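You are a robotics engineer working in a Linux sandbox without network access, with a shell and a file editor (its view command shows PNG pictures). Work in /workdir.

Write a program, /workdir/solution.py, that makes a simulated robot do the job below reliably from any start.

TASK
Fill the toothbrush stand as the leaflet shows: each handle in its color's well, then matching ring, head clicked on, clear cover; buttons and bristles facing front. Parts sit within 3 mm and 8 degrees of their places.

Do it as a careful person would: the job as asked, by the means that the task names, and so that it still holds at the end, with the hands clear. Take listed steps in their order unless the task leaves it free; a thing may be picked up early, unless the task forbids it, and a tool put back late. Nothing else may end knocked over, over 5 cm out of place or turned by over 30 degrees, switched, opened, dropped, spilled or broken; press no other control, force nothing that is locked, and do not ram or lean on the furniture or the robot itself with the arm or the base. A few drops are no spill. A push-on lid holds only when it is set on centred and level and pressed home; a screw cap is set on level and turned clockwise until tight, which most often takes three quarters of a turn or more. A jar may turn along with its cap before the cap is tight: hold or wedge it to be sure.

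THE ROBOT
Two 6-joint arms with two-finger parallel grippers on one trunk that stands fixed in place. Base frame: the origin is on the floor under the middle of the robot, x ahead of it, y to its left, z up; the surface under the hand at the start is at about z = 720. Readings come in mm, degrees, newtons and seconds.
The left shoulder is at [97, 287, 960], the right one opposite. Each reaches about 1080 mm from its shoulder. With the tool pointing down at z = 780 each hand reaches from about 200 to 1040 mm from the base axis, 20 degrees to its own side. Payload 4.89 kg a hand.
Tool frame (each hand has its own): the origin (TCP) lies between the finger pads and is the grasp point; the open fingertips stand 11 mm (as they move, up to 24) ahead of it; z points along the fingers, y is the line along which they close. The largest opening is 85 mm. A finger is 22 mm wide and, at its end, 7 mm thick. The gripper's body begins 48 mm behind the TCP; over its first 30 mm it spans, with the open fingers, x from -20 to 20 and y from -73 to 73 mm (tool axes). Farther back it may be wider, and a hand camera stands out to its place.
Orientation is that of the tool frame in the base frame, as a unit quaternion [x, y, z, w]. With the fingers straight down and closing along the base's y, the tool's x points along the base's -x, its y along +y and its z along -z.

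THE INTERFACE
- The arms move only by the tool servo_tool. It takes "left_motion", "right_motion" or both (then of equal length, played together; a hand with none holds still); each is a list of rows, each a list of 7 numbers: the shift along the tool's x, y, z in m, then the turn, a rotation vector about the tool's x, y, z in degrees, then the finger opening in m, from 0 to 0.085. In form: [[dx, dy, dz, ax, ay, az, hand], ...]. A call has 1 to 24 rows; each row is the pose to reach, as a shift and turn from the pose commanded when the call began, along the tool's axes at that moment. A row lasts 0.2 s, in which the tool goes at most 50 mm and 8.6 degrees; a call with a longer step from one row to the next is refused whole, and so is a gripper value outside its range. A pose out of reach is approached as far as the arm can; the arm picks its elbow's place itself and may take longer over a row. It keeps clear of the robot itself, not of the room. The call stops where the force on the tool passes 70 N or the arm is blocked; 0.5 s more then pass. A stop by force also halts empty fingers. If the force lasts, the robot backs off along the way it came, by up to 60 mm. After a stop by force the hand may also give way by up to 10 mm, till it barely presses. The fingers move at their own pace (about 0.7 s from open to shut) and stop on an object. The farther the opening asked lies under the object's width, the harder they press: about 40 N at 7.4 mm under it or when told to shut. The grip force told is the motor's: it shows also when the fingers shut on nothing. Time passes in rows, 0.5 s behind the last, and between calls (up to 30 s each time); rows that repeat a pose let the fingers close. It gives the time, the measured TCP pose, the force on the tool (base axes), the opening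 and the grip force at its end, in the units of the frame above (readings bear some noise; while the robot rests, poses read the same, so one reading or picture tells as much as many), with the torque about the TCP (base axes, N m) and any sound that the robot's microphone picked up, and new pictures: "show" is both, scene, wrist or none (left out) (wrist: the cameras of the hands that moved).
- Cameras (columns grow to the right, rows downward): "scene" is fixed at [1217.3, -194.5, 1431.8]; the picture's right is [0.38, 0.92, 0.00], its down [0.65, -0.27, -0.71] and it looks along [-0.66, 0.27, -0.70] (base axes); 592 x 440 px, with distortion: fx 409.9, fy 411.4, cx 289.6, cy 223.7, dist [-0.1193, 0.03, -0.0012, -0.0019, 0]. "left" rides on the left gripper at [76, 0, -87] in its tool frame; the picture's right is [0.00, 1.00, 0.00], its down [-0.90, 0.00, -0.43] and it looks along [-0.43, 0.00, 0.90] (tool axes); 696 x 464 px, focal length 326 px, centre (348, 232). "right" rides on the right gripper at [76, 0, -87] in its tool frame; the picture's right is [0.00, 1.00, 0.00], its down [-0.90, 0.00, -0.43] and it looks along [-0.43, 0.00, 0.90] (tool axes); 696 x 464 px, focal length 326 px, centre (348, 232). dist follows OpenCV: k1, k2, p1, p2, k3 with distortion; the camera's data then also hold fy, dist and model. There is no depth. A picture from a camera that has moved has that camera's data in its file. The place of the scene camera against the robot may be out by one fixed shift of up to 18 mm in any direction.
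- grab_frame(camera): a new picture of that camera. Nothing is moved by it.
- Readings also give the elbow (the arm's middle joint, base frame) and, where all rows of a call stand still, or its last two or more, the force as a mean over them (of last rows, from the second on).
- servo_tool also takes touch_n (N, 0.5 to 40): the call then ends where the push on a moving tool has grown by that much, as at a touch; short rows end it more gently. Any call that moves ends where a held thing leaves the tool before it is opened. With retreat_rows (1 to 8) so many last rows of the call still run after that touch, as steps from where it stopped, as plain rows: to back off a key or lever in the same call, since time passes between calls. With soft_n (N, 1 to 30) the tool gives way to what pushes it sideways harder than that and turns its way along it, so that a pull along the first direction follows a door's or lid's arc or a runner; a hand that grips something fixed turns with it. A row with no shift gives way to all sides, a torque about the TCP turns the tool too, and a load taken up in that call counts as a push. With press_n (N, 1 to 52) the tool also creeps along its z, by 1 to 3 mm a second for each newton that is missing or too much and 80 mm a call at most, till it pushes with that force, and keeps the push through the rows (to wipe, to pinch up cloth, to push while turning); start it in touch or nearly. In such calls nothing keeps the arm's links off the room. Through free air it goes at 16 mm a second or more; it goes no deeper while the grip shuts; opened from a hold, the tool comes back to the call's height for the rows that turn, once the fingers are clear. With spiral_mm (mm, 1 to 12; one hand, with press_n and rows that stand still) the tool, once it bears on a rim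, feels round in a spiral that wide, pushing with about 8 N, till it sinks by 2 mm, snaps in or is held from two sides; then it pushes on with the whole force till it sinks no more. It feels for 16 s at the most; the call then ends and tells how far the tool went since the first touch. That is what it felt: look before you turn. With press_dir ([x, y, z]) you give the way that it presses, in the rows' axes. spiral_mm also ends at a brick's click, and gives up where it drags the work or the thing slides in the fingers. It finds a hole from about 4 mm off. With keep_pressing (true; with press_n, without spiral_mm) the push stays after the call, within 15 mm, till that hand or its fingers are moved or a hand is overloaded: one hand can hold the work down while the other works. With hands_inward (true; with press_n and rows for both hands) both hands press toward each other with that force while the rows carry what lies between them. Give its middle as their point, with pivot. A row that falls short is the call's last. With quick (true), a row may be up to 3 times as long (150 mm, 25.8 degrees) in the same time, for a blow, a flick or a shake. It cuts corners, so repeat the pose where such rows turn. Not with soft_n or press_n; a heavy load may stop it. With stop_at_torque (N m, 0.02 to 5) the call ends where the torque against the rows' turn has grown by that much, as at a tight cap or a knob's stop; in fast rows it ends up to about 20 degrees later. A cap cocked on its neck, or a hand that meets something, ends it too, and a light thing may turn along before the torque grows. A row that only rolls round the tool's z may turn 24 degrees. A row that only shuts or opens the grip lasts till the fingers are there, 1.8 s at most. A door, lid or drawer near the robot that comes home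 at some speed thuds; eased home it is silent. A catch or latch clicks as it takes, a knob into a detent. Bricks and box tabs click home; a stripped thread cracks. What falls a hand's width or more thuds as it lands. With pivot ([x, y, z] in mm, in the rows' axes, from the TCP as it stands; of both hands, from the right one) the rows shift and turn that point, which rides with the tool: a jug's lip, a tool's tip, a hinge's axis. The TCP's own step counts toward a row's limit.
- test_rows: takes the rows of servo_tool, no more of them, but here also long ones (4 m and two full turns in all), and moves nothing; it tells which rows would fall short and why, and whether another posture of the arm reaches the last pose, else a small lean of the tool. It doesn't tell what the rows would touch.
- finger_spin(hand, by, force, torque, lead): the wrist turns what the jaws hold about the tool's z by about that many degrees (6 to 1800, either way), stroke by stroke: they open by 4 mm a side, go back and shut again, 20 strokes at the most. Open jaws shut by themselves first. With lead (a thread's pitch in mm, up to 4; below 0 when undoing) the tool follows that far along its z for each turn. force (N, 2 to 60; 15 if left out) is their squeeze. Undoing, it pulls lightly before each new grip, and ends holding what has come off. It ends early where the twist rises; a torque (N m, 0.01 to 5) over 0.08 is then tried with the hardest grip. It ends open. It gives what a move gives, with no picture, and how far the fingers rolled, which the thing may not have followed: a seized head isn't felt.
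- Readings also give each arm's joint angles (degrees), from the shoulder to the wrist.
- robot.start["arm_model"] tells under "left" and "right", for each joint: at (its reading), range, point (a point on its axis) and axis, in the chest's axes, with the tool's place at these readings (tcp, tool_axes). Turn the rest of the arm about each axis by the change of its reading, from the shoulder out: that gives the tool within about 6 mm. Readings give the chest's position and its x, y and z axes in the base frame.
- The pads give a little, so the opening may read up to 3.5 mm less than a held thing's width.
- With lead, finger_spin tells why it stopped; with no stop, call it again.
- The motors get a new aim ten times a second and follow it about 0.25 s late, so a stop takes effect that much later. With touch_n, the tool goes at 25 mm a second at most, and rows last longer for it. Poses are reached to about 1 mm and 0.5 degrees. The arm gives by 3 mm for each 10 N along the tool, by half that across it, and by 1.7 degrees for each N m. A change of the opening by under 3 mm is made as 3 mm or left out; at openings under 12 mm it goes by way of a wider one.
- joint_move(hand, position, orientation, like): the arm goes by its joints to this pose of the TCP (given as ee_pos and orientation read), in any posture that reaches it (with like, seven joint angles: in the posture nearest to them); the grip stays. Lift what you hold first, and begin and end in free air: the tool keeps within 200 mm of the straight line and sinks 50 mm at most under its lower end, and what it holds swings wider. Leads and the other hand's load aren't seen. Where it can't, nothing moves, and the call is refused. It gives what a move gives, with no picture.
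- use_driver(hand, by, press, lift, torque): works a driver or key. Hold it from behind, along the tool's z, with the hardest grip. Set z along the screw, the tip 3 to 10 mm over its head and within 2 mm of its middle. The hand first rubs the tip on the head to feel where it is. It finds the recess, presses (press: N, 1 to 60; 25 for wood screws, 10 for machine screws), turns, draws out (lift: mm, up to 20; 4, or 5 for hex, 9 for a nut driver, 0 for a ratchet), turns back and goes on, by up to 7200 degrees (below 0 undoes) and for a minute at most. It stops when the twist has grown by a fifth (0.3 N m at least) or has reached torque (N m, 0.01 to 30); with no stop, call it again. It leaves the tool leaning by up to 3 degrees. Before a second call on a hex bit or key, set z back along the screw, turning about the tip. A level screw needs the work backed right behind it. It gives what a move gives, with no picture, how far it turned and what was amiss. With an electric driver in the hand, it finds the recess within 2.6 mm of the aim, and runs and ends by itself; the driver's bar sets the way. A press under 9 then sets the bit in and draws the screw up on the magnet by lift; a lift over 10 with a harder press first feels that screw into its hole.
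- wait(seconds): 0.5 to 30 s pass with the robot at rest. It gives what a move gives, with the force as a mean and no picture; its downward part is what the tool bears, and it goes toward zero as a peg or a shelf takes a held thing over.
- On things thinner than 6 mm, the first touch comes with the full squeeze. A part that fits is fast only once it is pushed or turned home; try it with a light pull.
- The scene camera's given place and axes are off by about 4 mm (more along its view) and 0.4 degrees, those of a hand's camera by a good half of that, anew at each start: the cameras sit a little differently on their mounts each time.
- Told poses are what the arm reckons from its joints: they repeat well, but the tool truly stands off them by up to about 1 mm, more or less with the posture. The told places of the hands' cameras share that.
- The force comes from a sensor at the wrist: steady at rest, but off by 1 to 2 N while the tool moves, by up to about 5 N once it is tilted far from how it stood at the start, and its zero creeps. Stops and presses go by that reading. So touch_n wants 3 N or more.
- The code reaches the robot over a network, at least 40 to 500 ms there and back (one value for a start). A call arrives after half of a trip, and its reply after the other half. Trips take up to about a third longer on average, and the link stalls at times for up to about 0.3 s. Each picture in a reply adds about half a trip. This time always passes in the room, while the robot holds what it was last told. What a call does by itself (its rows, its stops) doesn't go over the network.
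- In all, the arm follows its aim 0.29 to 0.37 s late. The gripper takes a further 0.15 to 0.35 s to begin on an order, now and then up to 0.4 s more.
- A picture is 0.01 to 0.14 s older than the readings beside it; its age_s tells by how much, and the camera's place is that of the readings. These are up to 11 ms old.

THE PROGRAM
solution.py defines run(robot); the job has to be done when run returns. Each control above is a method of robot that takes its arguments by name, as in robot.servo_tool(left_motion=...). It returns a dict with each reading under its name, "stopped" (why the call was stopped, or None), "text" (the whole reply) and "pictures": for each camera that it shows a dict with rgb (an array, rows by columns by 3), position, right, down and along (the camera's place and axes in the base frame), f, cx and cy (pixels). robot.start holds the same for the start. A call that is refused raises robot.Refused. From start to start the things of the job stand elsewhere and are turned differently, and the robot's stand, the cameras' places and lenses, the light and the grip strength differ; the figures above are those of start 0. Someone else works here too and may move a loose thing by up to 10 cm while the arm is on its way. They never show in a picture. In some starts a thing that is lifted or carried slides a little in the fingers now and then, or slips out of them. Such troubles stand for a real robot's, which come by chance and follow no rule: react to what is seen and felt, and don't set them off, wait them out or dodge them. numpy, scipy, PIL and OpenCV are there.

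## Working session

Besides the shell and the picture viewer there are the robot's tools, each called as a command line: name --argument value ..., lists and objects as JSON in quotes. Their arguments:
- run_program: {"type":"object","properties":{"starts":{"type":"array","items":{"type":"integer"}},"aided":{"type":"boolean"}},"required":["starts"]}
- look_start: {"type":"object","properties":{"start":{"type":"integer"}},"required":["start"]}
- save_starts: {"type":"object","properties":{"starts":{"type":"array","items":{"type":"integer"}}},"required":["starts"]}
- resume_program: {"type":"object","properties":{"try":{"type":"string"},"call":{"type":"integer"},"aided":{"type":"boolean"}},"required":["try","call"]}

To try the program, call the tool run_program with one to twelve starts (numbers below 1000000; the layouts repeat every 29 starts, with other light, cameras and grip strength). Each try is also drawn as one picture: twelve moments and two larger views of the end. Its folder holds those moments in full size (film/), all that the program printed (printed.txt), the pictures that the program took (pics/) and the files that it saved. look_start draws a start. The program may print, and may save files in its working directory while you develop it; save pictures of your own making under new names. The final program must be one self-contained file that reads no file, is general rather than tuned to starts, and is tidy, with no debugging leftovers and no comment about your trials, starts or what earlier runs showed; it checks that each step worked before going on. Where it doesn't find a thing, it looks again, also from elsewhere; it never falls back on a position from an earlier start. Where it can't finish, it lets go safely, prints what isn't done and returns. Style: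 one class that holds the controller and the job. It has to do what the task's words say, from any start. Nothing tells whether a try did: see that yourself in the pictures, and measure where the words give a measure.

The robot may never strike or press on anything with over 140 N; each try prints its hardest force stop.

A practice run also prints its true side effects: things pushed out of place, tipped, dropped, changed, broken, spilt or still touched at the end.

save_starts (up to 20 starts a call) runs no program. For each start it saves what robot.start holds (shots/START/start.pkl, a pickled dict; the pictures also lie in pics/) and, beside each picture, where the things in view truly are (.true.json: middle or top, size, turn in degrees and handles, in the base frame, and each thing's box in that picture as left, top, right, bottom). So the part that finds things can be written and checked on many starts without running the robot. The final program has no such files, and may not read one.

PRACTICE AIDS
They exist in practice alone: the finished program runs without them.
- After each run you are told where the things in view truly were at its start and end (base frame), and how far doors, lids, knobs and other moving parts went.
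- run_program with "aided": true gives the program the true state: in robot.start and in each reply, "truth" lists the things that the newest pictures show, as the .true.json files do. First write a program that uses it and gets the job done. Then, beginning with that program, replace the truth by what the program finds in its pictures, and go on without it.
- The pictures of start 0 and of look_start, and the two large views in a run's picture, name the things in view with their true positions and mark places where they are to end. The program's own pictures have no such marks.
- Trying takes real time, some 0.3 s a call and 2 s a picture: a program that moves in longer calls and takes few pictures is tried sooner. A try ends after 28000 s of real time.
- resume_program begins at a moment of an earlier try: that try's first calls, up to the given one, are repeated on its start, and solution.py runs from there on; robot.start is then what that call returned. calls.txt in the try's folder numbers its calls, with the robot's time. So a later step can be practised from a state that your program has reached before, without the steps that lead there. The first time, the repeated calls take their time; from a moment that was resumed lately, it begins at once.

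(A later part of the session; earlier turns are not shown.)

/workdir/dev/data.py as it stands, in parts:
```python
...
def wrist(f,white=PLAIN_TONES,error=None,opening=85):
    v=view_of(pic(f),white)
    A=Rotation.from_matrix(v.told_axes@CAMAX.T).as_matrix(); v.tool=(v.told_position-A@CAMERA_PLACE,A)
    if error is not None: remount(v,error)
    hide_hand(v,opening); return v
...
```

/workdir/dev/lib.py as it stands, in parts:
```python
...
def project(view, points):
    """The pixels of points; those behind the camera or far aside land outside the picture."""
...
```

```bash
cd /workdir; cat src/20_views.py src/30_parts.py
```

```text
# ---------------------------------------------------------------- pictures

def view_of(picture, tones=PLAIN_TONES):
    """A picture with its camera and its tints."""
    rgb = np.asarray(picture["rgb"], np.float32)
    axes = np.column_stack([picture[name] for name in ("right", "down", "along")])
    view = Record(rgb=rgb, told_position=np.array(picture["position"], float),
                  told_axes=Rotation.from_matrix(axes).as_matrix(),
                  focal=np.array([picture["f"], picture.get("fy", picture["f"])], float),
                  centre=np.array([picture["cx"], picture["cy"]]) - 0.5,
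                  dist=picture.get("dist"), free=np.ones(rgb.shape[:2], np.float32))
    remount(view, np.zeros(6))
    balance(view, tones)
    return view


def remount(view, error):
    """Corrects the camera's place by a shift and a turn in its own axes."""
    view.position = view.told_position + view.told_axes @ error[:3]
    view.axes = view.told_axes @ turn(error[3:])


def balance(view, tones):
    """Works out tints and brightness so that the mat's grey and burnt-out white are neutral."""
    grey, white = np.float32(tones)
    smooth = cv2.GaussianBlur(np.minimum(view.rgb / grey, min(white / grey)), (0, 0), 0.8)
    red, green, blue = np.moveaxis(np.log(smooth + 0.04), -1, 0)
    view.tint = np.stack([red - green, (red + green) / 2 - blue], -1)
    view.light = smooth.mean(-1)
    view.masks = {}


def project(view, points):
    """The pixels of points; those behind the camera or far aside land outside the picture."""
    local = (points - view.position) @ view.axes
    flat = np.clip(local[..., :2] / np.maximum(local[..., 2:], 1e-6), -30, 30)
    if view.dist is not None:
        k1, k2, p1, p2, _ = view.dist
        x, y, r = flat[..., :1], flat[..., 1:], np.minimum(dot(flat, flat), 1.5)[..., None]
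        flat = flat * (1 + k1 * r + k2 * r * r + 2 * p1 * y + 2 * p2 * x) + r * np.array([p2, p1])
    return view.centre + view.focal * flat


def hide_hand(view, opening):
    """Marks the pixels that the hand's own fingers cover."""
    balls = hand_balls(opening)
    rest = [(25, y, -68, 9, 0) for y in (-12, 0, 12)]
    rest += [(6, side * (opening / 2 + 12), z, 6, 0) for side in (-1, 1) for z in (-2, -12, -22)]
    balls = np.vstack([balls[balls[:, 2] > -90], rest])
    centres = view.tool[0] + balls[:, :3] @ view.tool[1].T
    sizes = view.focal[0] * (balls[:, 3] + 2) / ((centres - view.position) @ view.axes[:, 2])
    for pixel, size in zip(project(view, centres), sizes):
        if 0 < size < 150:
            cv2.circle(view.free, (int(pixel[0]), int(pixel[1])), int(size), 0, -1)


def sample(image, pixels):
    """The image's values at these pixels; zero outside it."""
    flat = pixels.reshape(-1, 2).astype(np.float32)
    padded = np.resize(flat, (len(flat) // 1024 + 1, 1024, 2))
    values = cv2.remap(image, padded, None, cv2.INTER_LINEAR)
    return values.reshape(-1, *image.shape[2:])[:len(flat)].reshape(
        pixels.shape[:-1] + image.shape[2:])


def ramp(values, low, high):
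    return np.clip((values - low) / (high - low), 0, 1)


def mask_of(view, look):
    """From 0 to 1, how much each pixel has the look of a colour or a material."""
    if look not in view.masks:
        red, yellow = view.tint[..., 0], view.tint[..., 1]
        strength = np.hypot(red, yellow)
        view.masks[look] = np.float32({
            "pink": lambda: ramp(red - 1.2 * np.maximum(yellow, 0), 0.08, 0.22),
            "blue": lambda: ramp(np.minimum(-yellow, red - 2 * yellow), 0.28, 0.42),
            "yellow": lambda: ramp(yellow - 1.5 * abs(red), 0.22, 0.42),
            "green": lambda: ramp(-red - abs(yellow), 0.08, 0.22),
            "teal": lambda: ramp(np.minimum(-red, -4 * yellow), 0.2, 0.45),
            "paint": lambda: ramp(strength, 0.04, 0.12),
            "paper": lambda: ramp(strength, 0.2, 0.12) * ramp(view.light, 0.75, 1.0),
            "head": lambda: ramp(red + yellow, 0.2, 0.1) * ramp(strength, 0.3, 0.2)
            * ramp(view.light, 1.1, 1.45),
            "cover": lambda: ramp(-red - yellow, 0.07, 0.17) * ramp(strength, 0.55, 0.4)
            * ramp(abs(red - yellow), 0.25, 0.15) * ramp(view.light, 0.55, 0.8)}[look]())
    return view.masks[look]


def grid_of(frame, xs, ys, height):
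    """Points of a level grid in a frame, with x along the first index."""
    local = np.stack(np.broadcast_arrays(xs[:, None], ys[None], height), -1)
    return frame.origin + local @ frame.axes.T


def peaks_of(score, count, apart):
    """The indices of the highest local maxima."""
    tops = np.argwhere((score == ndimage.maximum_filter(score, apart)) & (score > 0))
    return tops[np.argsort(-score[tuple(tops.T)])[:count]]


def edges_along(view, mask, pixels, normals, reach):
    """How far along each normal the mask ends at a colour step, and how plain that step is."""
    steps = np.arange(-reach - 2.0, reach + 2.1, 0.5)
    lines = pixels[:, None] + steps[:, None] * normals[:, None]
    colour, inside = sample(view.rgb, lines), sample(mask, lines)
    slope = np.linalg.norm(colour[:, 2:] - colour[:, :-2], axis=-1)
    drop = np.maximum(inside[:, :-8] - inside[:, 8:], 0)
    best = np.argmax(slope[:, 3:-3] * drop * np.exp(-(steps[4:-4] / reach) ** 2), axis=1)
    rows = np.arange(len(pixels))[:, None]
    around = best[:, None] + np.arange(7)
    weight = slope[rows, around] ** 2 + 1e-6
    offset = dot(weight, steps[1:-1][around]) / weight.sum(1)
    free = sample(view.free, lines[rows, best[:, None] + (0, 4, 8)]).min(1) > 0.99
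    return offset, free * drop[rows[:, 0], best] * ramp(slope[rows, around].max(1), 2, 12)


# ---------------------------------------------------------------- the stand

def stand_at(values):
    return Record(origin=np.array(values[:3], float), axes=turn(values[3] * UP))


def spot_stand(views, least):
    """The stand's place from the plainest row of its four colour bands, or None."""
    floor = stand_at([0, 0, ROUGH_TABLE - TABLE, 0])
    points = grid_of(floor, np.arange(200, 1200, 3.0), np.arange(-900, 900, 3.0), 0.0)
    radius = 3 * np.hypot(*np.mgrid[-11:12, -11:12])
    band, rest = (radius > 15.5) & (radius < 23), (radius < 11) | (abs(radius - 29) < 3)
    kernel = np.float32(band / band.sum() - rest / rest.sum())
    best, found = least, None
    for view in views:
        tint = cv2.GaussianBlur(sample(view.tint, project(view, points)), (0, 0), 0.7)
        scores = {colour: cv2.filter2D(np.float32(tint @ level(HUES[colour])[:2]), -1, kernel)
                  for colour in COLOURS}
        for first, last in product(peaks_of(scores["pink"], 12, 9), peaks_of(scores["green"], 12, 9)):
            if abs(3 * np.linalg.norm(last - first) - 186) < 14:
                wells = np.rint(np.linspace(first, last, 4)).astype(int)
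                each = [scores[colour][i - 1:i + 2, j - 1:j + 2].max(initial=0)
                        for colour, (i, j) in zip(COLOURS, wells)]
                score = min(np.prod(each) ** 0.25, 3 * min(each))
                if score > best:
                    a, b = points[tuple(first)], points[tuple(last)]
                    best, found = score, stand_at([*(a + b) / 2, heading_of(b - a)])
    return found


def band_edges(view, stand, reach):
    """Points of the colour bands' outer edges in the stand's frame, and where the view has them."""
    outward = level(np.arange(0, 360, 12.0))
    found = []
    for x in WELL_X.values():
        local = np.array([x, 0, 0]) + BAND_RADIUS * outward
        pixels, ahead = (project(view, stand.origin + p @ stand.axes.T)
                         for p in (local, local + np.cross(UP, outward)))
        normals = unit(ahead - pixels)[:, ::-1] * (-1, 1)
        offset, plain = edges_along(view, mask_of(view, "paint"), pixels, normals, reach)
        found.append((local, pixels + offset[:, None] * normals, normals, plain))
    local, pixels, normals, plain = (np.concatenate(column) for column in zip(*found))
    good = plain > 0.3
    return Record(view=view, local=local[good], pixels=pixels[good], normals=normals[good])


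def edge_misses(edges, origin, axes):
    return dot(project(edges.view, origin + edges.local @ axes.T) - edges.pixels, edges.normals)


def fit_camera(views, stand, touch):
    """The camera's mounting error and the stand's place that explain the bands in these views.

    touch is the height of the stand's top as the fingers felt it, or None.
    """
    def misses(values):
        fitted, bloom = stand_at(values[6:]), values[10]
        for view in views:
            remount(view, values[:6])
        felt = (values[8] - touch) / 0.02 if touch else 0.0
        return np.concatenate([edge_misses(e, fitted.origin, fitted.axes) + bloom for e in edges]
                              + [values[:6] / (8, 8, 8, 1.5, 1.5, 1.5), [felt]])

    values = np.r_[np.zeros(6), stand.origin, heading_of(stand.axes[:, 0]), 0]
    for reach in (7, 4, 2):
        edges = [band_edges(view, stand_at(values[6:]), reach) for view in views]
        fit = least_squares(misses, values, loss="soft_l1", f_scale=0.15 * reach)
        values = fit.x
    if len(fit.fun) < 200 or np.median(np.abs(misses(values))) > 0.5:
        return None
    return values[:6], stand_at(values[6:])


def tones_of(views, stand):
    """The colours that the board's grey mat and the stand's white top have in these views."""
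    mat = grid_of(stand, np.arange(-300, 301, 20.0), np.arange(-180, -50, 15.0), MAT)
    top = grid_of(stand, np.arange(-62, 63, 62.0), np.arange(-24, 25, 6.0), 0.0)
    tones = []
    for points in (mat, top):
        seen = [(view, project(view, points)) for view in views]
        colours = [sample(view.rgb, pixels)[sample(view.free, pixels) > 0.99] for view, pixels in seen]
        tones.append(np.median(np.vstack(colours), axis=0) + 1)
    return np.array(tones)


# ---------------------------------------------------------------- finding things

def climb(score, guesses, spread, rounds=9):
    """The row of values with the highest score, by a shrinking search round the best guesses."""
    noise = np.random.default_rng(0)
    for count in range(rounds + 1):
        scores = score(guesses)
        best = guesses[np.argsort(-scores)[:max(2, 24 - 5 * count)]]
        guesses = np.vstack([best, np.repeat(best, 480 // len(best), axis=0)])
        guesses[len(best):] += noise.normal(size=guesses[len(best):].shape) * spread * 0.72 ** count
    return best[0], scores.max()


def seen_share(views, masks, points):
    """For each mask (one image a view), how much of it the views have at these points."""
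    total, count = 0.0, 1.0
    for view, mask in zip(views, masks):
        pixels = project(view, points)
        free = sample(view.free, pixels)
        total, count = total + sample(mask, pixels) * free, count + free
    return total / count


def find_leaflet(views, stand):
    """The leaflet that leans behind the board, as a solid."""
    lean = np.radians(LEAFLET_LEAN)
    rim = [(x, 0.0, 0.0, -1.0) for x in np.linspace(-200, 200, 13)]
    rim += [(side * LEAFLET_WIDTH / 2, up, side, 0.0) for side in (-1, 1) for up in range(10, 200, 30)]
    rim, paper = np.array(rim), [mask_of(view, "paper") for view in views]

    def frames(values):
        across, back = level(values[:, 2]), level(values[:, 2] + 90)
        slope = np.sin(lean) * back + np.cos(lean) * UP
        feet = np.column_stack([values[:, :2], np.full(len(values), TABLE)])
        return stand.origin + feet @ stand.axes.T, stand.axes @ np.stack([across, slope], -1)

    def score(values):
        feet, axes = frames(values)
        inside, outside = (
            seen_share(views, paper, feet[:, None] + np.vstack(
                [rim[:, :2] + side * gap * rim[:, 2:] for gap in (4, 12, 30)]) @ axes.transpose(0, 2, 1))
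            for side in (-1, 1))
        return (inside - outside).mean(1)

    guesses = np.array(list(product(range(-300, 301, 40), range(100, 321, 20), range(-32, 33, 8))), float)
    best, plain = climb(score, guesses, np.array([20.0, 10.0, 4.0]))
    (foot,), (axes,) = frames(best[None])
    axes = np.column_stack([axes, np.cross(*axes.T)])
    half = np.array([LEAFLET_WIDTH / 2 + 2, LEAFLET_LENGTH / 2, 95])
    return box(foot + axes @ (0, half[1], 1.5 - half[2]), axes, half) if plain > 0.15 else None


def look_of(part):
    return part.colour or part.kind


def likeness(views, kind, look, middles, axes):
    """How well bodies of this kind, with these middles and axes, match the views."""
    length, radius = BODIES[kind]
    along, around = np.array([(s, t) for s in (-0.9, -0.45, 0, 0.45, 0.9) for t in (90, -90)]
                             + [(s, t + 90 - 90 * s) for s in (-1, 1) for t in (-50, 0, 50)]).T
    spine = middles[:, None] + (along * length / 2)[:, None] * axes[:, None]
    total, count = 0.0, 0.0
    for view in views:
        sight = unit(middles - view.position)
        side = unit(np.cross(axes, sight) + 1e-7)
        lengthwise = np.cos(np.radians(around))[:, None] * np.cross(sight, side)[:, None]
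        sideways = np.sin(np.radians(around))[:, None] * side[:, None]
        rim = spine + radius * (abs(dot(axes, sight))[:, None, None] * lengthwise + sideways)
        margins = np.array([-1.8, -3.8, 2.5, 6.0])[:, None, None, None]
        pixels = project(view, rim + margins * (lengthwise + sideways))
        mask, free = sample(mask_of(view, look), pixels), sample(view.free, pixels).min(0)
        total += dot(mask[:2].mean(0) * (1 - 0.75 * mask[2:].mean(0)), free) / len(along)
        count += free.mean(1)
    return total / (count + 0.8)


def support_under(stand, points):
    """The height of the table, the mat, the stand's top or a well's floor under these points."""
    x, y, _ = np.moveaxis((points - stand.origin) @ stand.axes, -1, 0)
    in_well = np.hypot(abs(abs(x) - 62) - 31, y) < 8
    on_stand = (abs(x) < 134) & (abs(y) < 34)
    on_board = (abs(x - BOARD_MIDDLE[0]) < BOARD_HALF[0]) & (abs(y - BOARD_MIDDLE[1]) < BOARD_HALF[1])
    return stand.origin[2] + np.select([in_well, on_stand, on_board], [WELL_FLOOR, 0, MAT], TABLE)


def height_over(stand, kind, middles, axes):
    """How far bodies with these middles and axes float over what lies under their lowest point."""
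    length, radius = BODIES[kind]
    rise = axes[..., 2:]
    lowest = middles - np.sign(rise) * axes * length / 2 - radius * unit(UP - rise * axes + 1e-4)
    return lowest[..., 2] - support_under(stand, np.where(abs(rise) > 0.95, middles, lowest))


def find_part(views, stand, kind, colour, places, votes):
    """The body of this kind that best explains the votes for its look, or None."""
    length, radius = BODIES[kind]
    crowd = ndimage.gaussian_filter(np.maximum(votes, 0) ** 3, (radius + length / 8) / 2.5 / VOXEL)
    spots = places[tuple(peaks_of(crowd * (votes > 0.15), 40, 4).T)]
    leans = np.vstack([UP, level(np.arange(0, 180, 15.0)),
                       unit(level(np.arange(0, 360, 30.0)) + 0.6 * UP)])

    def score(values):
        middles, axes = values[:, :3], unit(values[:, 3:])
        cells = (middles - places[0, 0, 0]) @ stand.axes / VOXEL
        allowed = ndimage.map_coordinates(votes, cells.T, order=0, mode="nearest") >= 0
        return (allowed * likeness(views, kind, colour or kind, middles, axes)
                - np.minimum(abs(height_over(stand, kind, middles, axes)), 30) / 100)

    if len(spots) == 0:
        return None
    guesses = np.array([np.r_[spot, lean] for spot in spots for lean in leans])
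    guesses[:, 2] -= height_over(stand, kind, guesses[:, :3], guesses[:, 3:])
    best, plain = climb(score, guesses, np.r_[[4 + length / 14] * 2, 3, [0.13] * 3])
    axis = unit(best[3:]) * np.sign(best[5])
    part = Record(kind=kind, colour=colour, foot=best[:3] - axis * length / 2, axes=frame_of(axis),
                  plain=plain)
    return part


def find_parts(views, stand, wanted, solids):
    """Searches the space over the table, outside the solids, for parts of these kinds and colours."""
    xs, ys = np.arange(-480, 481, VOXEL), np.arange(-380, 341, VOXEL)
    places = np.stack([grid_of(stand, xs, ys, TABLE + up) for up in np.arange(4, 110, VOXEL)], 2)
    votes = {}
    for look in {colour or kind for kind, colour in wanted}:
        wider = np.ones((17, 17) if look == "head" else (41, 41), np.uint8)
        narrow = [cv2.morphologyEx(mask_of(view, look), cv2.MORPH_TOPHAT, wider) for view in views]
        votes[look] = seen_share(views, narrow, places)

    def rule_out(solid, gap):
        near = (abs(places - solid.middle) < abs(solid.axes) @ solid.half + gap).all(-1)
        near[near] = distance_to(solid, places[near]) < gap
        for vote in votes.values():
            vote[near] = -1

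    for solid in solids:
        rule_out(solid, 1.0)
    found = []
    for kind, colour in wanted:
        part = find_part(views, stand, kind, colour, places, votes[colour or kind])
        if part:
            found.append(part)
            for solid in solids_of(part):
                rule_out(solid, 7.0)
    return found
```

```bash
cd /workdir; cat src/50_class.py dev/data.py dev/t_find.py dev/tail_survey.py; cat tab.py
```

```text
# ---------------------------------------------------------------- the controller and the job

class StandFiller:
    """Finds the stand and the parts with the cameras and puts the parts together."""

    def __init__(self, robot):
        self.robot = robot
        self.state = dict(robot.start)
        self.hands = [
            Record(name=name, inward=INWARD[name], opening=85.0, held=None, stand=None,
                   base=np.add(self.state["chest position"], model["point"][0]),
                   error=np.zeros(6), grey=None, views=[], touch=None)
            for name, model in self.state["arm_model"].items()]
        self.stand = None
        self.leaflet = None
        self.parts = []
        self.views = []

    # ------------------------------------------------------------ moving

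    def pose(self, hand):
        return (np.array(self.state[f"{hand.name}_ee_pos"], float),
                Rotation.from_quat(self.state[f"{hand.name}_orientation"]).as_matrix())

    def joints(self, hand):
        position, axes = self.pose(hand)
        return arm_joints(hand.base, hand.inward, position[None], axes[None])[0]

    def follow(self, hand, positions, axes, **options):
        """Takes the tool through these poses; False if a touch or a block stopped it."""
        poses = list(zip(positions, axes))
        while poses:
            here, frame = self.pose(hand)
            rows = []
            for position, orientation in poses[:24]:
                spin = turn_between(frame, orientation)
                if rows and np.linalg.norm(spin) > 120:
                    break
                rows.append([*(position - here) @ frame / 1000, *spin, hand.opening / 1000])
            del poses[:len(rows)]
            motion = {f"{hand.name}_motion": np.array(rows).tolist()}
            self.state.update(self.robot.servo_tool(**motion, **options))
            if self.state["stopped"]:
                return False
        return True

    def move(self, hand, position, axes=None, step=25.0, **options):
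        """A straight move of the tool."""
        here, frame = self.pose(hand)
        spin = np.zeros(3) if axes is None else turn_between(frame, axes)
        count = int(max(np.linalg.norm(position - here) / step, np.linalg.norm(spin) / 6)) + 1
        shares = np.minimum(np.arange(1, count + 2) / count, 1)[:, None]
        return self.follow(hand, here + shares * (position - here), frame @ turn(shares * spin),
                           **options)

    def settle(self, hand, position, axes, within=0.35):
        """Moves to a pose in free air and corrects what the arm misses it by."""
        for _ in range(4):
            here, frame = self.pose(hand)
            if (np.linalg.norm(here - position) < within
                    and np.linalg.norm(turn_between(frame, axes)) < 0.8 * within):
                break
            if not self.move(hand, position, axes):
                return False
        return np.linalg.norm(self.pose(hand)[0] - position) < 2 + within

    def set_fingers(self, hand, opening):
        """Opens or shuts the fingers and tells their width."""
        hand.opening = float(opening)
        motion = {f"{hand.name}_motion": [[0.0] * 6 + [opening / 1000]] * 2}
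        self.state.update(self.robot.servo_tool(**motion))
        return self.state[f"{hand.name}_grip_width"]

    # ------------------------------------------------------------ keeping clear

    def furniture(self, hand):
        """What stands still while this hand works: the robot, the table and the board."""
        other = self.hands[hand is self.hands[0]]
        chain = arm_chain(other.base, other.inward, self.joints(other)[None])
        spine = [other.base, chain.elbow[0], chain.first[0], chain.second[0], chain.third[0],
                 chain.position[0]]
        solids = [rod(a - 60 * unit(b - a), unit(b - a), np.linalg.norm(b - a) + 120, radius)
                  for a, b, radius in zip(spine, spine[1:], (210, 85, 70, 70, 110))]
        solids.append(box((10, 0, 750), np.eye(3), (140, 565, 50)))
        solids += [rod(each.base - 160 * UP, UP, 230, 80) for each in self.hands]
        if self.leaflet is None:
            return solids + [box((700, 0, ROUGH_TABLE), np.eye(3), (900, 1500, 275))]
        return solids + board_solids(self.stand) + [self.leaflet]

    def obstacles(self, hand, leaving_out=()):
        solids = self.furniture(hand)
        for part in self.parts:
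            if not any(part is other for other in leaving_out):
                solids += solids_of(part)
        return solids

    def route(self, hand, goal):
        """Joint values that lead to the goal clear of everything, lifting the arm as needed."""
        start, solids = self.joints(hand), self.obstacles(hand)
        balls = hand_balls(hand.opening, hand.held)
        raising = np.array([0.0, -1, 0, 0, 0, 0])
        best, least = None, 0.0
        for first, last in sorted(product((0, 4, 9, 15, 24, 36), repeat=2), key=sum):
            path = joint_path(hand, [start, start + first * raising, goal + last * raising, goal])
            gaps = clearance(hand, path, balls, solids, TRAVEL_GAP)
            steps = np.arange(len(path))
            wanted = np.minimum(gaps[0] + 1.5 * steps, gaps[-1] + 1.5 * steps[::-1])
            spare = (gaps / np.clip(wanted, 0.1, TRAVEL_GAP))[1:].min()
            if spare > least:
                best, least = path, spare
            if spare > 0.95:
                break
        return best

    def travel(self, hand, position, axes, within=1.5):
        """Takes the tool to a pose by a clear way; False if there is none."""
        goal = arm_joints(hand.base, hand.inward, position[None], axes[None])[0]
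        path = self.route(hand, goal) if in_range(goal) else None
        if path is None:
            return False
        chain = arm_chain(hand.base, hand.inward, np.vstack([path[2::2], goal, goal]))
        return (self.follow(hand, chain.position, chain.axes)
                and self.settle(hand, position, axes, within))

    def park(self, hand):
        """Lifts the hand and swings it aside from the stand."""
        toward = heading_of(self.stand.origin - hand.base) if self.stand else hand.inward * 35
        heading = np.clip(toward - hand.inward * 65, -70, 70)
        return self.travel(hand, hand.base + 480 * level(heading) + 200 * UP, pointing(heading), 8)

    # ------------------------------------------------------------ looking

    def look(self, hand):
        """A new picture of the hand's camera, with the fingers masked out."""
        view = view_of(self.robot.grab_frame(camera=hand.name)["pictures"][hand.name], hand.grey)
        remount(view, hand.error)
        view.tool = self.pose(hand)
        hide_hand(view, self.state[f"{hand.name}_grip_width"])
        return view

    def look_from(self, hand, eye, target, heading):
        """A picture of the target from as near to the eye point as the arm gets, or None."""
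        inward = unit((hand.base - eye) * (1, 1, 0))
        choices = np.array(list(product(np.arange(0, 400, 40.0), np.arange(-180, 180, 15.0))))
        eyes = eye + choices[:, :1] * inward
        axes = frame_of(unit(target - eyes), -level(heading + choices[:, 1])) @ turn((0, 14, 0))
        positions = eyes - axes @ CAMERA_PLACE
        joints = arm_joints(hand.base, hand.inward, positions, axes)
        gaps = clearance(hand, joints, hand_balls(hand.opening, hand.held), self.obstacles(hand), 15)
        cost = choices[:, 0] + 2.5 * np.minimum(abs(choices[:, 1]), 200 - abs(choices[:, 1]))
        for index in np.argsort(np.where(gaps < 15, np.inf, cost))[:min(3, np.sum(gaps >= 15))]:
            if self.travel(hand, positions[index], axes[index], 8):
                return self.look(hand)
        return None

    def on_stand(self, x, y, z):
        return self.stand.origin + self.stand.axes @ (x, y, z)

    def find_stand(self):
        """Finds the stand roughly: in the first pictures, else in new ones from elsewhere."""
        pictures = self.state["pictures"]
        views = [view_of(pictures[name]) for name in ("right", "left", "scene")]
        self.stand = next(filter(None, map(spot_stand, views)), None)
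        for hand in self.hands:
            self.move(hand, self.pose(hand)[0] * (1, 1, 0) + (ROUGH_TABLE + 380) * UP)
        for hand, swing in product(self.hands, (0, 35, -35)):
            if self.stand is None:
                heading = hand.inward * (15 + swing)
                target = hand.base + 650 * level(heading) - 200 * UP
                view = self.look_from(hand, target - 200 * level(heading) + 480 * UP, target, heading)
                self.stand = view and spot_stand(view)
        return self.stand is not None

    def survey(self, hand):
        """Pictures of the whole work place from all sides."""
        facing = heading_of(self.stand.axes[:, 0])
        views = [self.look_from(hand, self.on_stand(*eye, 420), self.on_stand(*target, MAT),
                                facing + heading) for eye, target, heading in SURVEY]
        self.views = [view for view in views if view]

    def calibrate(self, hand):
        """Fits the hand's camera to its pictures of the stand."""
        rough = hand.stand or next(filter(None, map(spot_stand, hand.views)), None)
        fit = rough and fit_camera(hand.views, rough, hand.touch)
        if not fit:
            return False
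        hand.error, hand.stand = fit
        hand.grey = np.median([grey_of(view, hand.stand) for view in hand.views], axis=0)
        for view in hand.views:
            balance(view, hand.grey)
        return True
import sys,pickle,json,time,glob,os,re; sys.path.insert(0,'/workdir/dev')
from lib import *
np.set_printoptions(precision=2,suppress=True,linewidth=220)
CAMAX=np.array([[0,1,0],[-0.903,0,-0.4297],[-0.4297,0,0.903]]).T
def pic(f):
    c=json.load(open(f.replace('.png','.json'))); c['rgb']=cv2.imread(f)[...,::-1].copy(); return c
def truth(s):
    th={}
    for ss in (s%29,s%29+29):
      for c in ['scene','left','right']:
        f=f'/workdir/shots/{ss}/pics/000_{c}.true.json'
        if os.path.exists(f):
          for t in json.load(open(f))['things']: th[(t['name'],tuple(t['centre']))]=t
    return list(th.values())
def kind_of(t):
    return next((k for k in ('handle','ring','head','cover','leaflet') if k in t['name']),None)
def true_stand(s):
    g=[t for t in truth(s) if t['name']=='green sonic handle'][0]
    yaw=g['yaw']+55; o=np.array(g['centre'])+turn(yaw*UP)@[275,-5,0]
    return stand_at([o[0],o[1],766,yaw])
def wrist(f,white=PLAIN_TONES,error=None,opening=85):
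    v=view_of(pic(f),white)
    A=Rotation.from_matrix(v.told_axes@CAMAX.T).as_matrix(); v.tool=(v.told_position-A@CAMERA_PLACE,A)
    if error is not None: remount(v,error)
    hide_hand(v,opening); return v
def survey_files(d):
    return [f for f in sorted(glob.glob(d+'/pics/*t.png')) if '/000_' not in f]
def start_of(d): return int(re.search(r'start(\d+)',d).group(1))
SURVEYS=sorted(glob.glob('/workdir/runs/01[12]_start*'),key=start_of)
def load_survey(d,files=None):
    s=start_of(d); views=[wrist(f) for f in files or survey_files(d)]
    tones=tones_of(views,true_stand(s))
    for v in views: balance(v,tones)
    fit=fit_camera(views,true_stand(s),766.0)
    return s,views,fit[1]
def middle_of(p):
    return p.foot+p.axes[:,2]*{'handle':70.5,'ring':4,'head':36,'cover':43}[p.kind]
def match(p,th):
    c=[t for t in th if kind_of(t)==p.kind and (not p.colour or t['name'].startswith(p.colour))]
    return min(c,key=lambda t:np.linalg.norm(t['centre']-middle_of(p))) if c else None
WANTED=[('handle',c) for c in COLOURS]+[('cover',None)]*4+[('head',None)]*4+[('ring',c) for c in COLOURS]
from data import *
for d in SURVEYS:
    s,views,st=load_survey(d); th=truth(s); t0=time.time()
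    L=find_leaflet(views,st); t1=time.time()
    foot=L.middle-L.axes@[0,L.half[1],1.5-L.half[2]]
    tl=[t for t in th if kind_of(t)=='leaflet']
    yaw=heading_of(L.axes[:,0])
    print('==',s,'leaflet',(foot+96.5*level(yaw+90))[:2],round(yaw,1),[(t['centre'],t['yaw']) for t in tl])
    parts=find_parts(views,st,WANTED,board_solids(st)+[L])
    for k in BODIES:
        o=[]
        for p in parts:
            if p.kind==k:
                t=match(p,th)
                o.append(f"{p.plain:.2f} d{np.linalg.norm(middle_of(p)-t['centre']):.0f} T{angle_between(p.axes[:,2],UP):.0f}/{t['tilt']}" if t else '?')
        print('  ',k,' | '.join(o))
    print('   t',round(t1-t0,1),round(time.time()-t1,1))


def run(robot):
    import pickle, time
    np.set_printoptions(precision=2, suppress=True, linewidth=200)
    job = StandFiller(robot)
    job.find_stand()
    hand, other = sorted(job.hands, key=lambda h: np.linalg.norm(job.on_stand(0, -100, 0) - h.base))
    job.park(other)
    job.survey(hand)
    hand.views = list(job.views)
    t = time.time()
    print(len(job.views), job.calibrate(hand), hand.error, hand.stand.origin, hand.white, time.time() - t, job.state['t'])
    for v in job.views:
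        v.rgb = v.rgb.astype(np.uint8); v.free = v.free.astype(np.uint8); v.masks = {}; v.tint = v.light = None
    pickle.dump(dict(views=job.views, hand=hand), open('survey.pkl', 'wb'))
import json,pickle,sys
for s in map(int,sys.argv[1:]):
    th={}
    for c in ['scene','left','right']:
        for t in json.load(open(f'shots/{s}/pics/000_{c}.true.json'))['things']:
            th[(t['name'],tuple(t['centre']))]=t
    st=pickle.load(open(f'shots/{s}/start.pkl','rb'))
    print('== ',s,len(th),'cam',st['pictures']['scene']['position'],st['pictures']['scene']['rgb'].shape,round(st['pictures']['scene']['f']),st['pictures']['left']['f'],st['pictures']['left']['rgb'].shape,'L',st['left_ee_pos'],'R',st['right_ee_pos'], st['chest position'])
    for key,ab in [('handle','H'),('head','B'),('ring','R'),('cover','C')]:
        print('  ',ab,'; '.join(f"{t['name'][0] if ab in 'HR' else ''} {t['centre'][0]:.0f},{t['centre'][1]:.0f},{t['centre'][2]:.0f} y{t['yaw']:.0f}"+(f" T{t['tilt']}" if t['tilt'] else '') for k,t in sorted(th.items(),key=lambda k:k[0][1]) if key in k[0]))
```

View /workdir/start0/pics/000_scene.png

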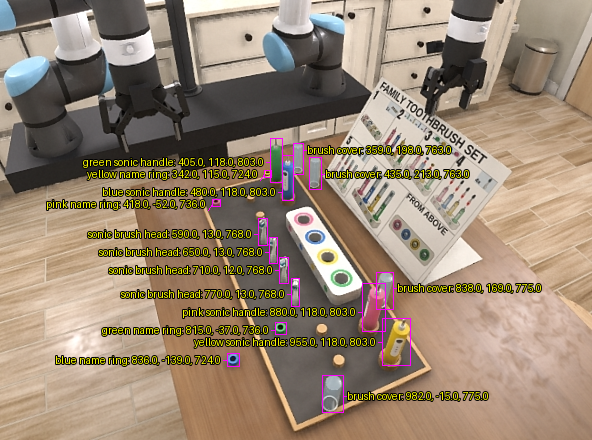

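```bash
cd /workdir; python tab.py $(seq 0 28) | cut -c1-260 | grep -v '^==' | awk '{print}' | grep -E '^   [RC]' | head -60; ls runs
```

```text
   R y 342,115,724 y-77; p 418,-52,736 y-86; g 815,-37,736 y0; b 836,-139,724 y175
   C  359,198,763 y30;  435,213,763 y174;  838,169,775 y101;  982,-15,775 y59
   R p 453,-109,736 y127; y 621,-122,736 y16; g 815,-87,736 y0; b 880,-87,736 y0
   C  545,-15,775 y-107;  597,130,775 y69;  824,177,733 y-8 T90;  926,-124,775 y-150
   R y 375,-107,736 y153; p 549,-149,724 y-129; g 815,-87,736 y0; b 879,-119,736 y35
   C  505,163,763 y23;  548,-62,775 y-14;  618,-120,775 y120;  848,175,739 y-1 T83
   R y 483,-263,724 y-148 T180; p 548,-251,724 y79; g 815,-187,736 y0; b 875,-218,736 y-26
   C  374,-181,775 y150;  446,-160,775 y20;  803,29,775 y-98;  955,-174,775 y29
   R p 508,-231,736 y-58; y 605,-219,736 y-120; g 815,-187,736 y0; b 874,-216,736 y-40
   C  409,-147,775 y-34;  512,75,743 y-12 T77;  850,-117,775 y0;  957,-191,775 y20
   R y 391,-143,730 y180 T53; p 553,-160,724 y-34 T180; b 803,-201,724 y-8; g 815,-87,736 y0
   C  437,-59,775 y102;  528,165,763 y150;  764,176,745 y11 T74;  912,132,775 y139
   R y 412,-67,736 y27; p 512,-100,724 y-107; b 861,-15,736 y-31; g 874,-94,731 y65 T55
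   C  487,6,775 y-158;  491,232,733 y-2 T90;  598,-83,775 y-45;  948,-49,775 y102
   R p 409,-8,736 y-130; y 586,-23,736 y91; g 815,13,736 y0; b 878,-31,736 y179
   C  382,81,775 y-83;  488,42,775 y31;  711,277,733 y11 T90;  922,30,775 y-55
   R y 437,-128,736 y57; p 607,-136,736 y-136; g 839,-183,724 y76; b 858,-95,736 y-18
   C  439,124,775 y0;  534,-71,775 y-56;  762,131,775 y-175;  898,17,775 y-9
   R p 450,-109,736 y-80; y 516,-151,724 y107; g 815,-87,736 y0; b 880,-87,736 y0
   C  466,115,775 y-100;  601,166,763 y-159;  899,125,775 y-144;  931,-82,775 y54
   R y 517,-199,724 y64; p 567,-193,731 y105 T54; g 815,-137,736 y0; b 880,-137,736 y0
   C  375,129,733 y0 T90;  594,-130,775 y40;  775,134,733 y2 T90;  831,141,733 y-1 T90
   R p 453,-193,731 y29 T52; y 494,-173,736 y40; g 865,-137,736 y0; b 915,-231,724 y-93
   C  487,-108,775 y35;  573,97,763 y-70;  760,78,775 y3;  937,126,733 y-179 T90
   R p 343,-81,724 y-71; y 461,-159,736 y23; g 815,-137,736 y0; b 858,-196,730 y154 T42
   C  431,124,747 y-14 T70;  449,-101,775 y-147;  910,-178,775 y74;  918,-114,775 y-74
   R y 397,-125,736 y-144; p 609,-109,736 y76; g 815,-87,736 y0; b 880,-87,736 y0
   C  484,0,775 y11;  535,179,733 y0 T90;  850,-17,775 y0;  948,-75,775 y149
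   R p 480,-32,736 y-135; y 573,-3,736 y169; g 815,13,736 y0; b 880,13,736 y0
   C  421,226,775 y71;  539,272,749 y174 T68;  866,271,751 y-51 T64;  896,-36,775 y77
   R p 509,-151,724 y-140; y 602,-99,736 y71; g 859,-151,724 y123; b 880,-87,736 y0
   C  394,-8,775 y-172;  541,128,775 y101;  875,2,775 y92;  941,-84,775 y24
   R p 391,-125,736 y-25; y 523,-97,736 y102; g 815,-87,736 y0; b 880,-87,736 y0
   C  431,130,775 y103;  467,-10,775 y172;  892,-129,775 y-76;  969,-97,775 y148
   R y 459,1,736 y-42; p 501,-36,736 y107; g 815,13,736 y0; b 880,13,736 y0
   C  329,269,733 y41 T90;  521,258,763 y-153;  861,231,775 y-129;  942,0,775 y-61
   R p 454,-215,724 y56 T180; y 636,-157,736 y-172; g 865,-137,736 y0; b 930,-137,736 y0
   C  456,68,775 y-147;  634,127,737 y6 T86;  905,123,746 y129 T71;  909,-231,733 y176 T90
   R y 433,-143,731 y3 T53; p 545,-101,736 y175; g 848,-144,730 y-154 T47; b 871,-69,736 y165
   C  348,177,733 y-158 T90;  475,154,763 y63;  815,175,740 y133 T81;  850,-17,775 y0
   R y 516,-150,724 y101; p 602,-98,736 y-179; g 815,-87,736 y0; b 869,-111,736 y177
   C  311,-24,733 y-88 T90;  420,-39,775 y106;  792,169,754 y180 T57;  987,-87,775 y-69
   R y 438,-85,736 y171; p 679,139,731 y72 T53; g 815,-87,736 y0; b 861,-90,736 y-51
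   C  384,-29,775 y-136;  527,154,763 y-124;  924,-47,775 y147;  952,-194,733 y0 T90
   R p 529,-97,736 y-143; g 815,-87,736 y0; b 879,-126,736 y-58
   C  381,3,775 y88;  471,189,733 y5 T90;  869,180,733 y-180 T90;  979,-105,775 y-111
   R y 472,-31,736 y176; g 786,-94,724 y-12; b 880,13,736 y0
   C  312,242,733 y53 T90;  441,291,733 y-180 T90;  897,65,775 y72;  930,0,775 y3
   R y 501,-93,736 y-48; p 525,-150,724 y-151; g 783,-197,724 y-97; b 880,-87,736 y0
   C  395,-34,775 y44;  609,-79,775 y-37;  736,174,749 y11 T67;  963,-98,775 y71
   R p 592,261,736 y95; y 618,354,736 y44; g 779,515,736 y45; b 846,540,736 y15
   C  250,348,733 y-90 T90;  523,313,775 y-125;  580,698,733 y50 T90;  586,624,775 y-35
   R p 485,-127,736 y-24; y 620,-144,730 y-120 T49; g 815,-87,736 y0; b 880,-87,736 y0
   C  313,130,733 y84 T90;  920,-17,775 y0;  950,-182,733 y-178 T90
   R p 514,-79,736 y-33; y 593,-67,736 y-108; b 861,-141,724 y-112; g 861,-36,736 y-139
   C  401,209,763 y-133;  482,199,763 y-9;  917,240,733 y178 T90;  965,-72,775 y49
   R p 525,-151,724 y-79; y 582,-112,736 y26; g 815,-87,736 y0; b 875,-198,724 y-105
   C  406,-76,775 y121;  618,129,775 y-136;  917,126,775 y115;  984,-65,775 y65
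002_start1
004_start0
005_start0
006_start0
007_start0
008_start0
009_start0
010_start3
011_start0
011_start25
012_start10
012_start12
012_start14
012_start18
012_start19
012_start20
012_start21
012_start26
012_start3
012_start5
```

```bash
cd /workdir; ls runs/005_start0/pics/*.png | xargs -n1 basename | tr '\n' ' '; echo; ls runs/009_start0/pics/*.png | xargs -n1 basename | tr '\n' ' '; cat mont.py crop.py; python mont.py pics/m.png 2 runs/004_start0/pics/010_right.png runs/005_start0/pics/006_right.png runs/005_start0/pics/007_right.png runs/005_start0/pics/011_right.png
```

```text
000_left.png 000_right.png 000_scene.png 006_right.png 007_right.png 011_right.png 012_right.png 014_right.png 016_right.png 017_right.png 019_right.png 022_right.png 024_scene.png 026_right.png 027_right.png 029_right.png 031_right.png 032_right.png 034_right.png 035_right.png 036_right.png 039_right.png 040_scene.png 042_right.png 043_right.png 045_right.png 046_right.png 048_scene.png 049_right.png 
036_right.png 039_right.png 045_right.png 049_scene.png 054_right.png 069_scene.png 070_scene.png 073_right.png 074_scene.png 075_scene.png 077_right.png import sys,cv2,numpy as np
out=sys.argv[1]; n=int(sys.argv[2]); fs=sys.argv[3:]
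ims=[cv2.imread(f) for f in fs]
h=max(i.shape[0] for i in ims); w=max(i.shape[1] for i in ims)
R=(len(ims)+n-1)//n
M=np.zeros((R*h,n*w,3),np.uint8)
for k,i in enumerate(ims):
    M[k//n*h:k//n*h+i.shape[0],k%n*w:k%n*w+i.shape[1]]=i
    cv2.putText(M,fs[k][-28:],(k%n*w+3,k//n*h+12),0,0.4,(0,255,255),1)
cv2.imwrite(out,M)
import sys,cv2,numpy as np
# crop.py out scale file:x0,y0,x1,y1[:r] ...
out=sys.argv[1]; sc=float(sys.argv[2]); ims=[]
for a in sys.argv[3:]:
    p=a.split(':'); im=cv2.imread(p[0]); x0,y0,x1,y1=map(int,p[1].split(','))
    c=cv2.resize(im[y0:y1,x0:x1],None,fx=sc,fy=sc,interpolation=cv2.INTER_CUBIC)
    if len(p)>2: c=c[::-1,::-1]
    ims.append(c)
h=max(i.shape[0] for i in ims)
cv2.imwrite(out,np.hstack([np.pad(i,((0,h-i.shape[0]),(0,4),(0,0))) for i in ims]))
```

View /workdir/pics/m.png

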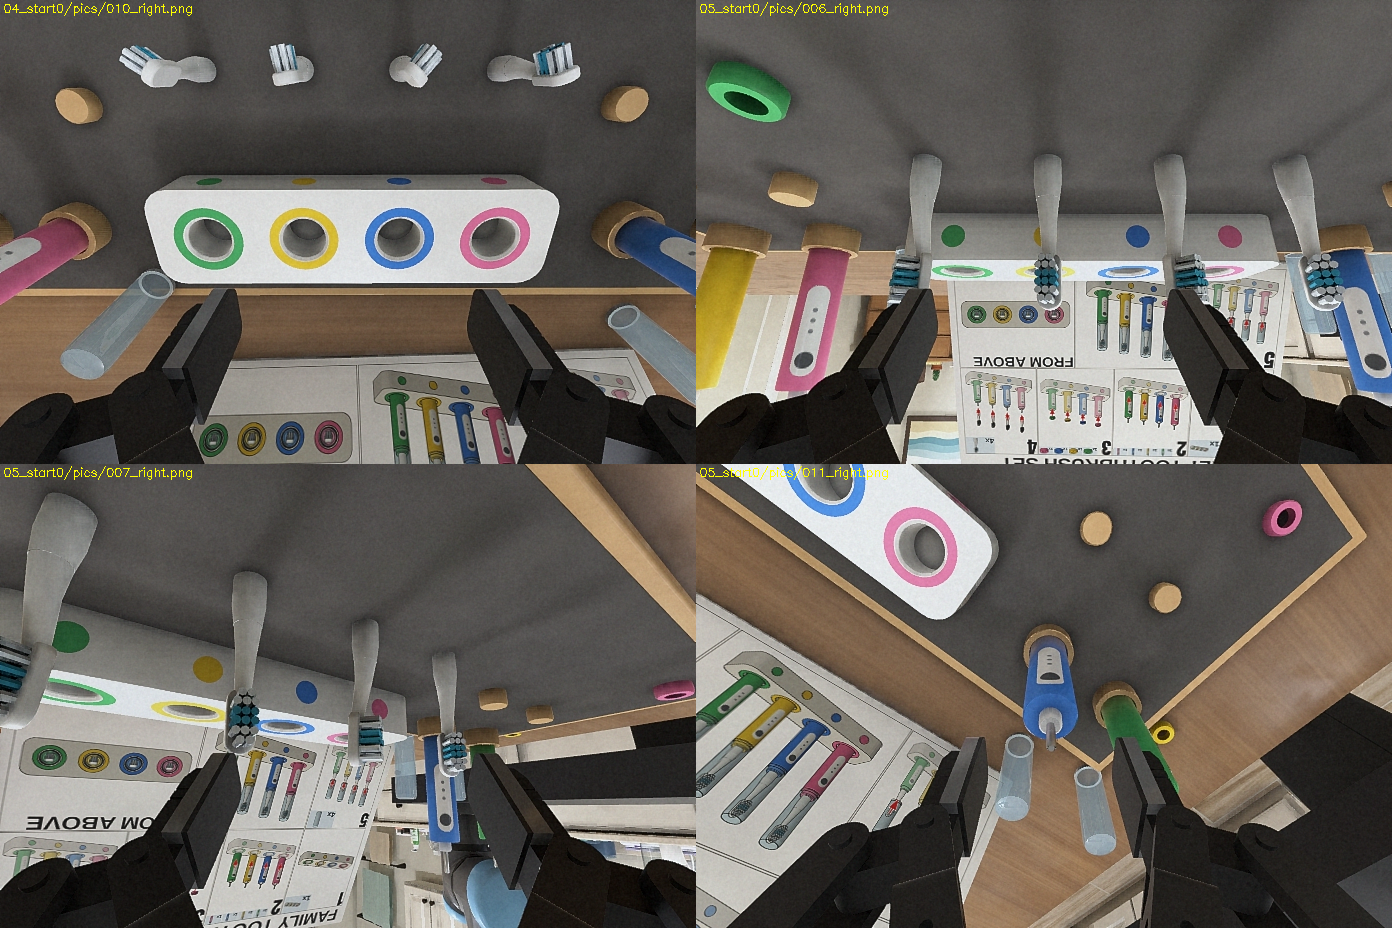

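```bash
cd /workdir; python mont.py pics/m.png 3 runs/005_start0/pics/014_right.png runs/005_start0/pics/016_right.png runs/005_start0/pics/019_right.png runs/005_start0/pics/029_right.png runs/005_start0/pics/032_right.png runs/009_start0/pics/036_right.png runs/009_start0/pics/045_right.png runs/009_start0/pics/054_right.png runs/009_start0/pics/073_right.png
```

```text
(no output)
```

View /workdir/pics/m.png

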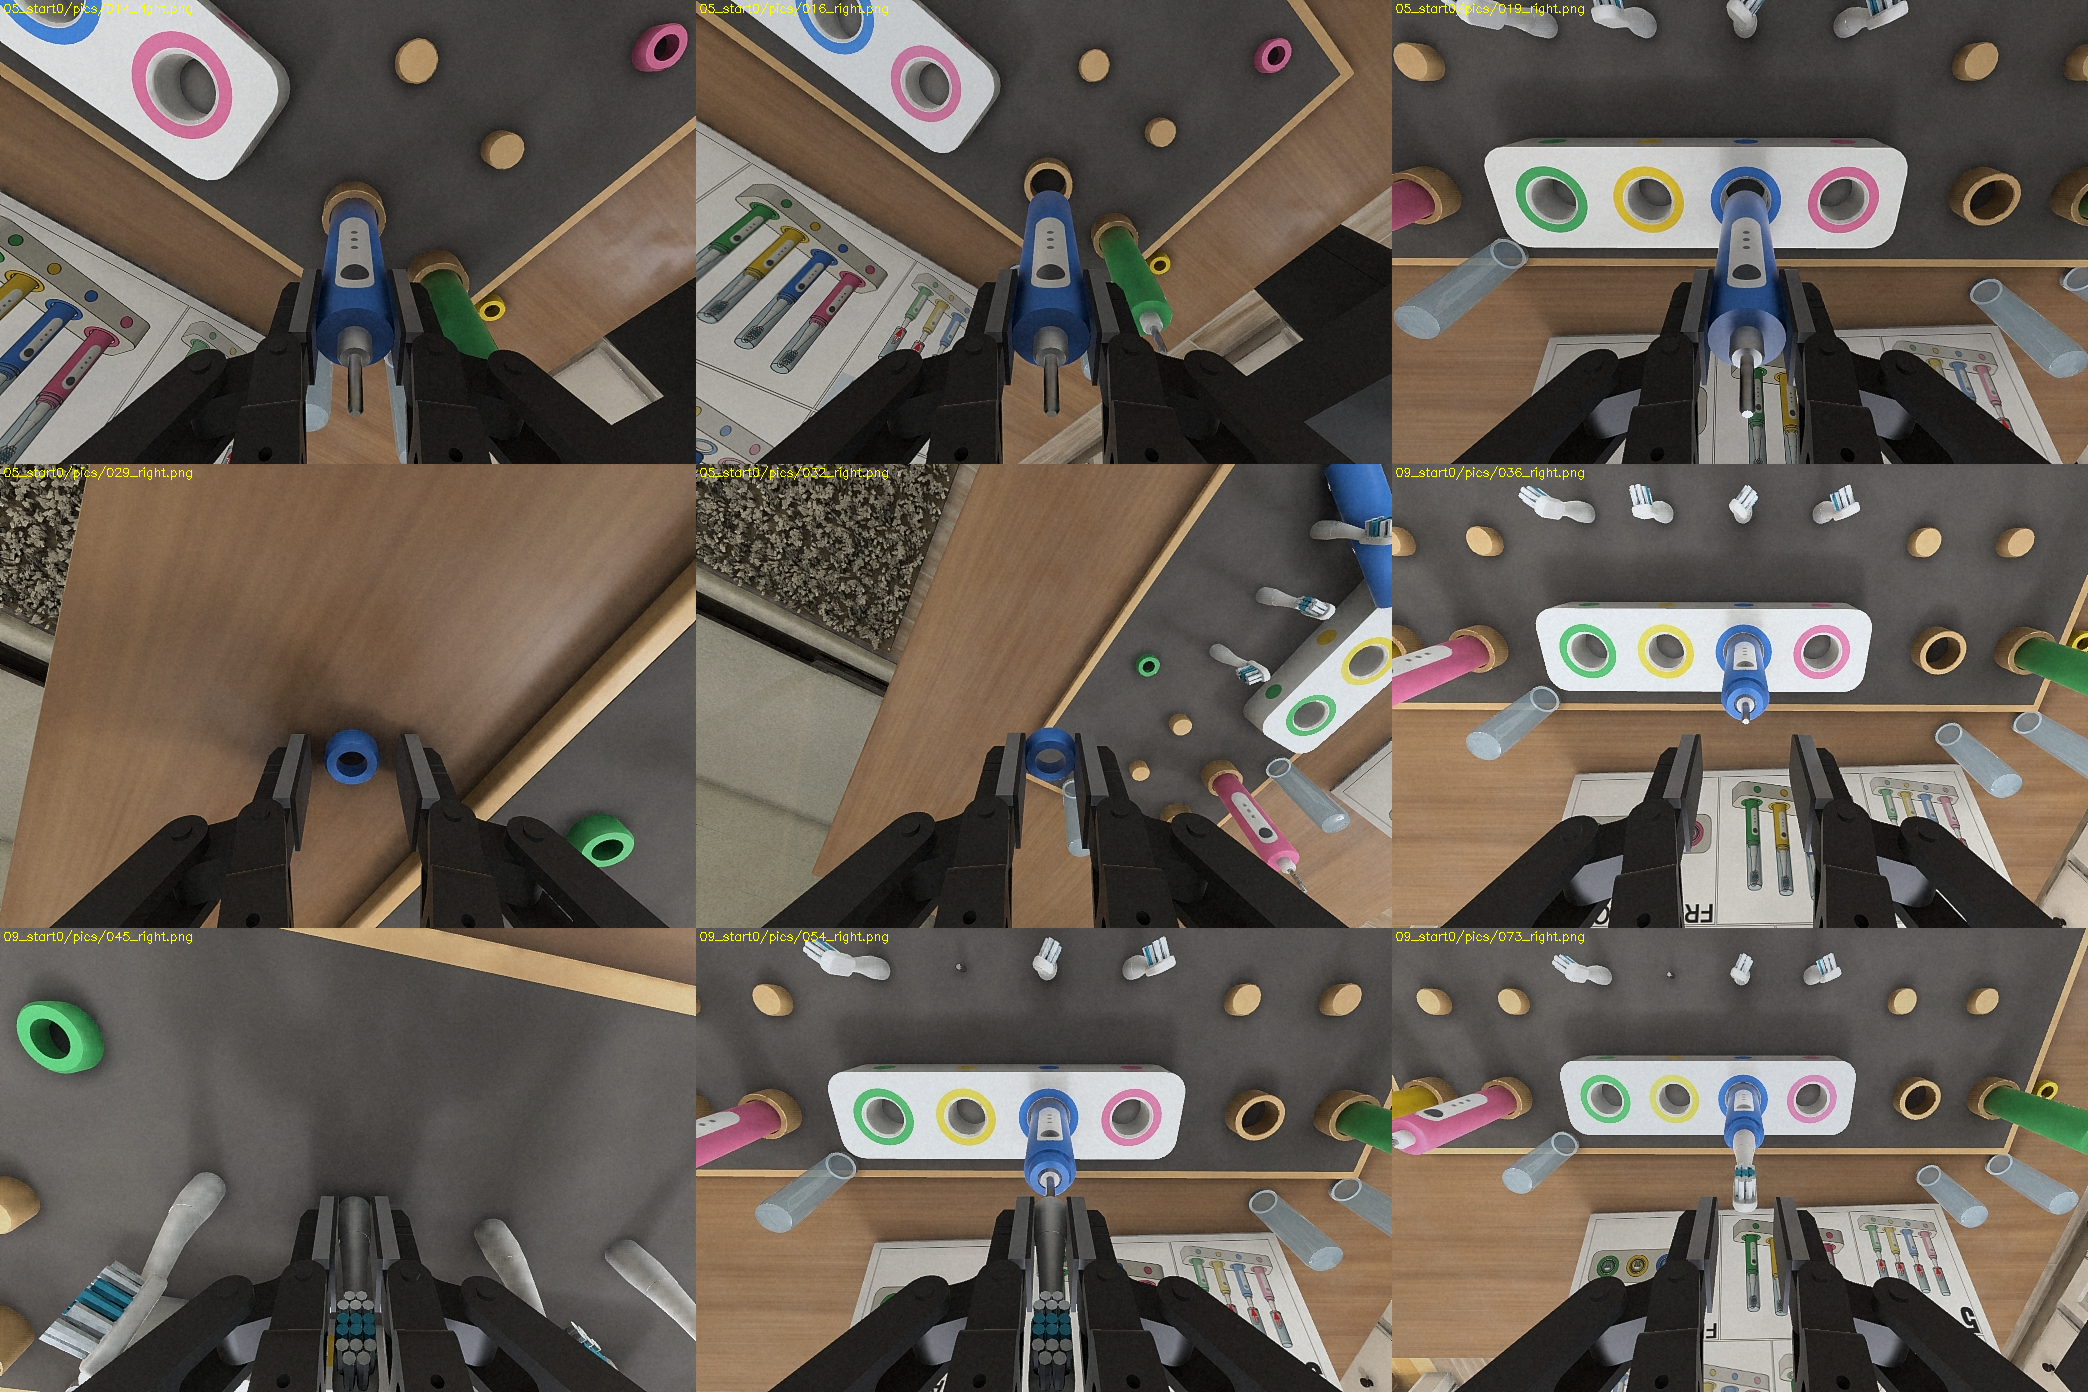

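```bash
cd /workdir; cat > dev/t_w.py <<'E'
from data import *
for f,c in [('026',(483,-263,724)),('027',(483,-263,724)),('031',(548,-251,724)),('032',(548,-251,724))]:
    v=wrist(f'/workdir/runs/010_start3/pics/{f}_right.png'); p=project(v,np.array(c,float)); print(f,p,v.position-c)
E
cd dev; python t_w.py; cd ..; python - <<'E'
import subprocess,re,sys
sys.path.insert(0,'dev')
from data import *
a=[]
for f,c in [('026',(483,-263,724)),('027',(483,-263,724)),('031',(548,-251,724)),('032',(548,-251,724))]:
    fn=f'/workdir/runs/010_start3/pics/{f}_right.png'
    v=wrist(fn); x,y=project(v,np.array(c,float)).astype(int); a.append(f'{fn}:{x-45},{y-45},{x+45},{y+45}')
subprocess.run(['python','crop.py','pics/m.png','4']+a)
E
```

```text
026 [344.31 209.34] [-79.6 -78.6  74.3]
027 [344.92 283.64] [-53.6 -51.9 108.6]
031 [344.9  208.04] [-78.8 -77.8  73.8]
032 [343.91 284.61] [-53.8 -52.2 108.7]
```

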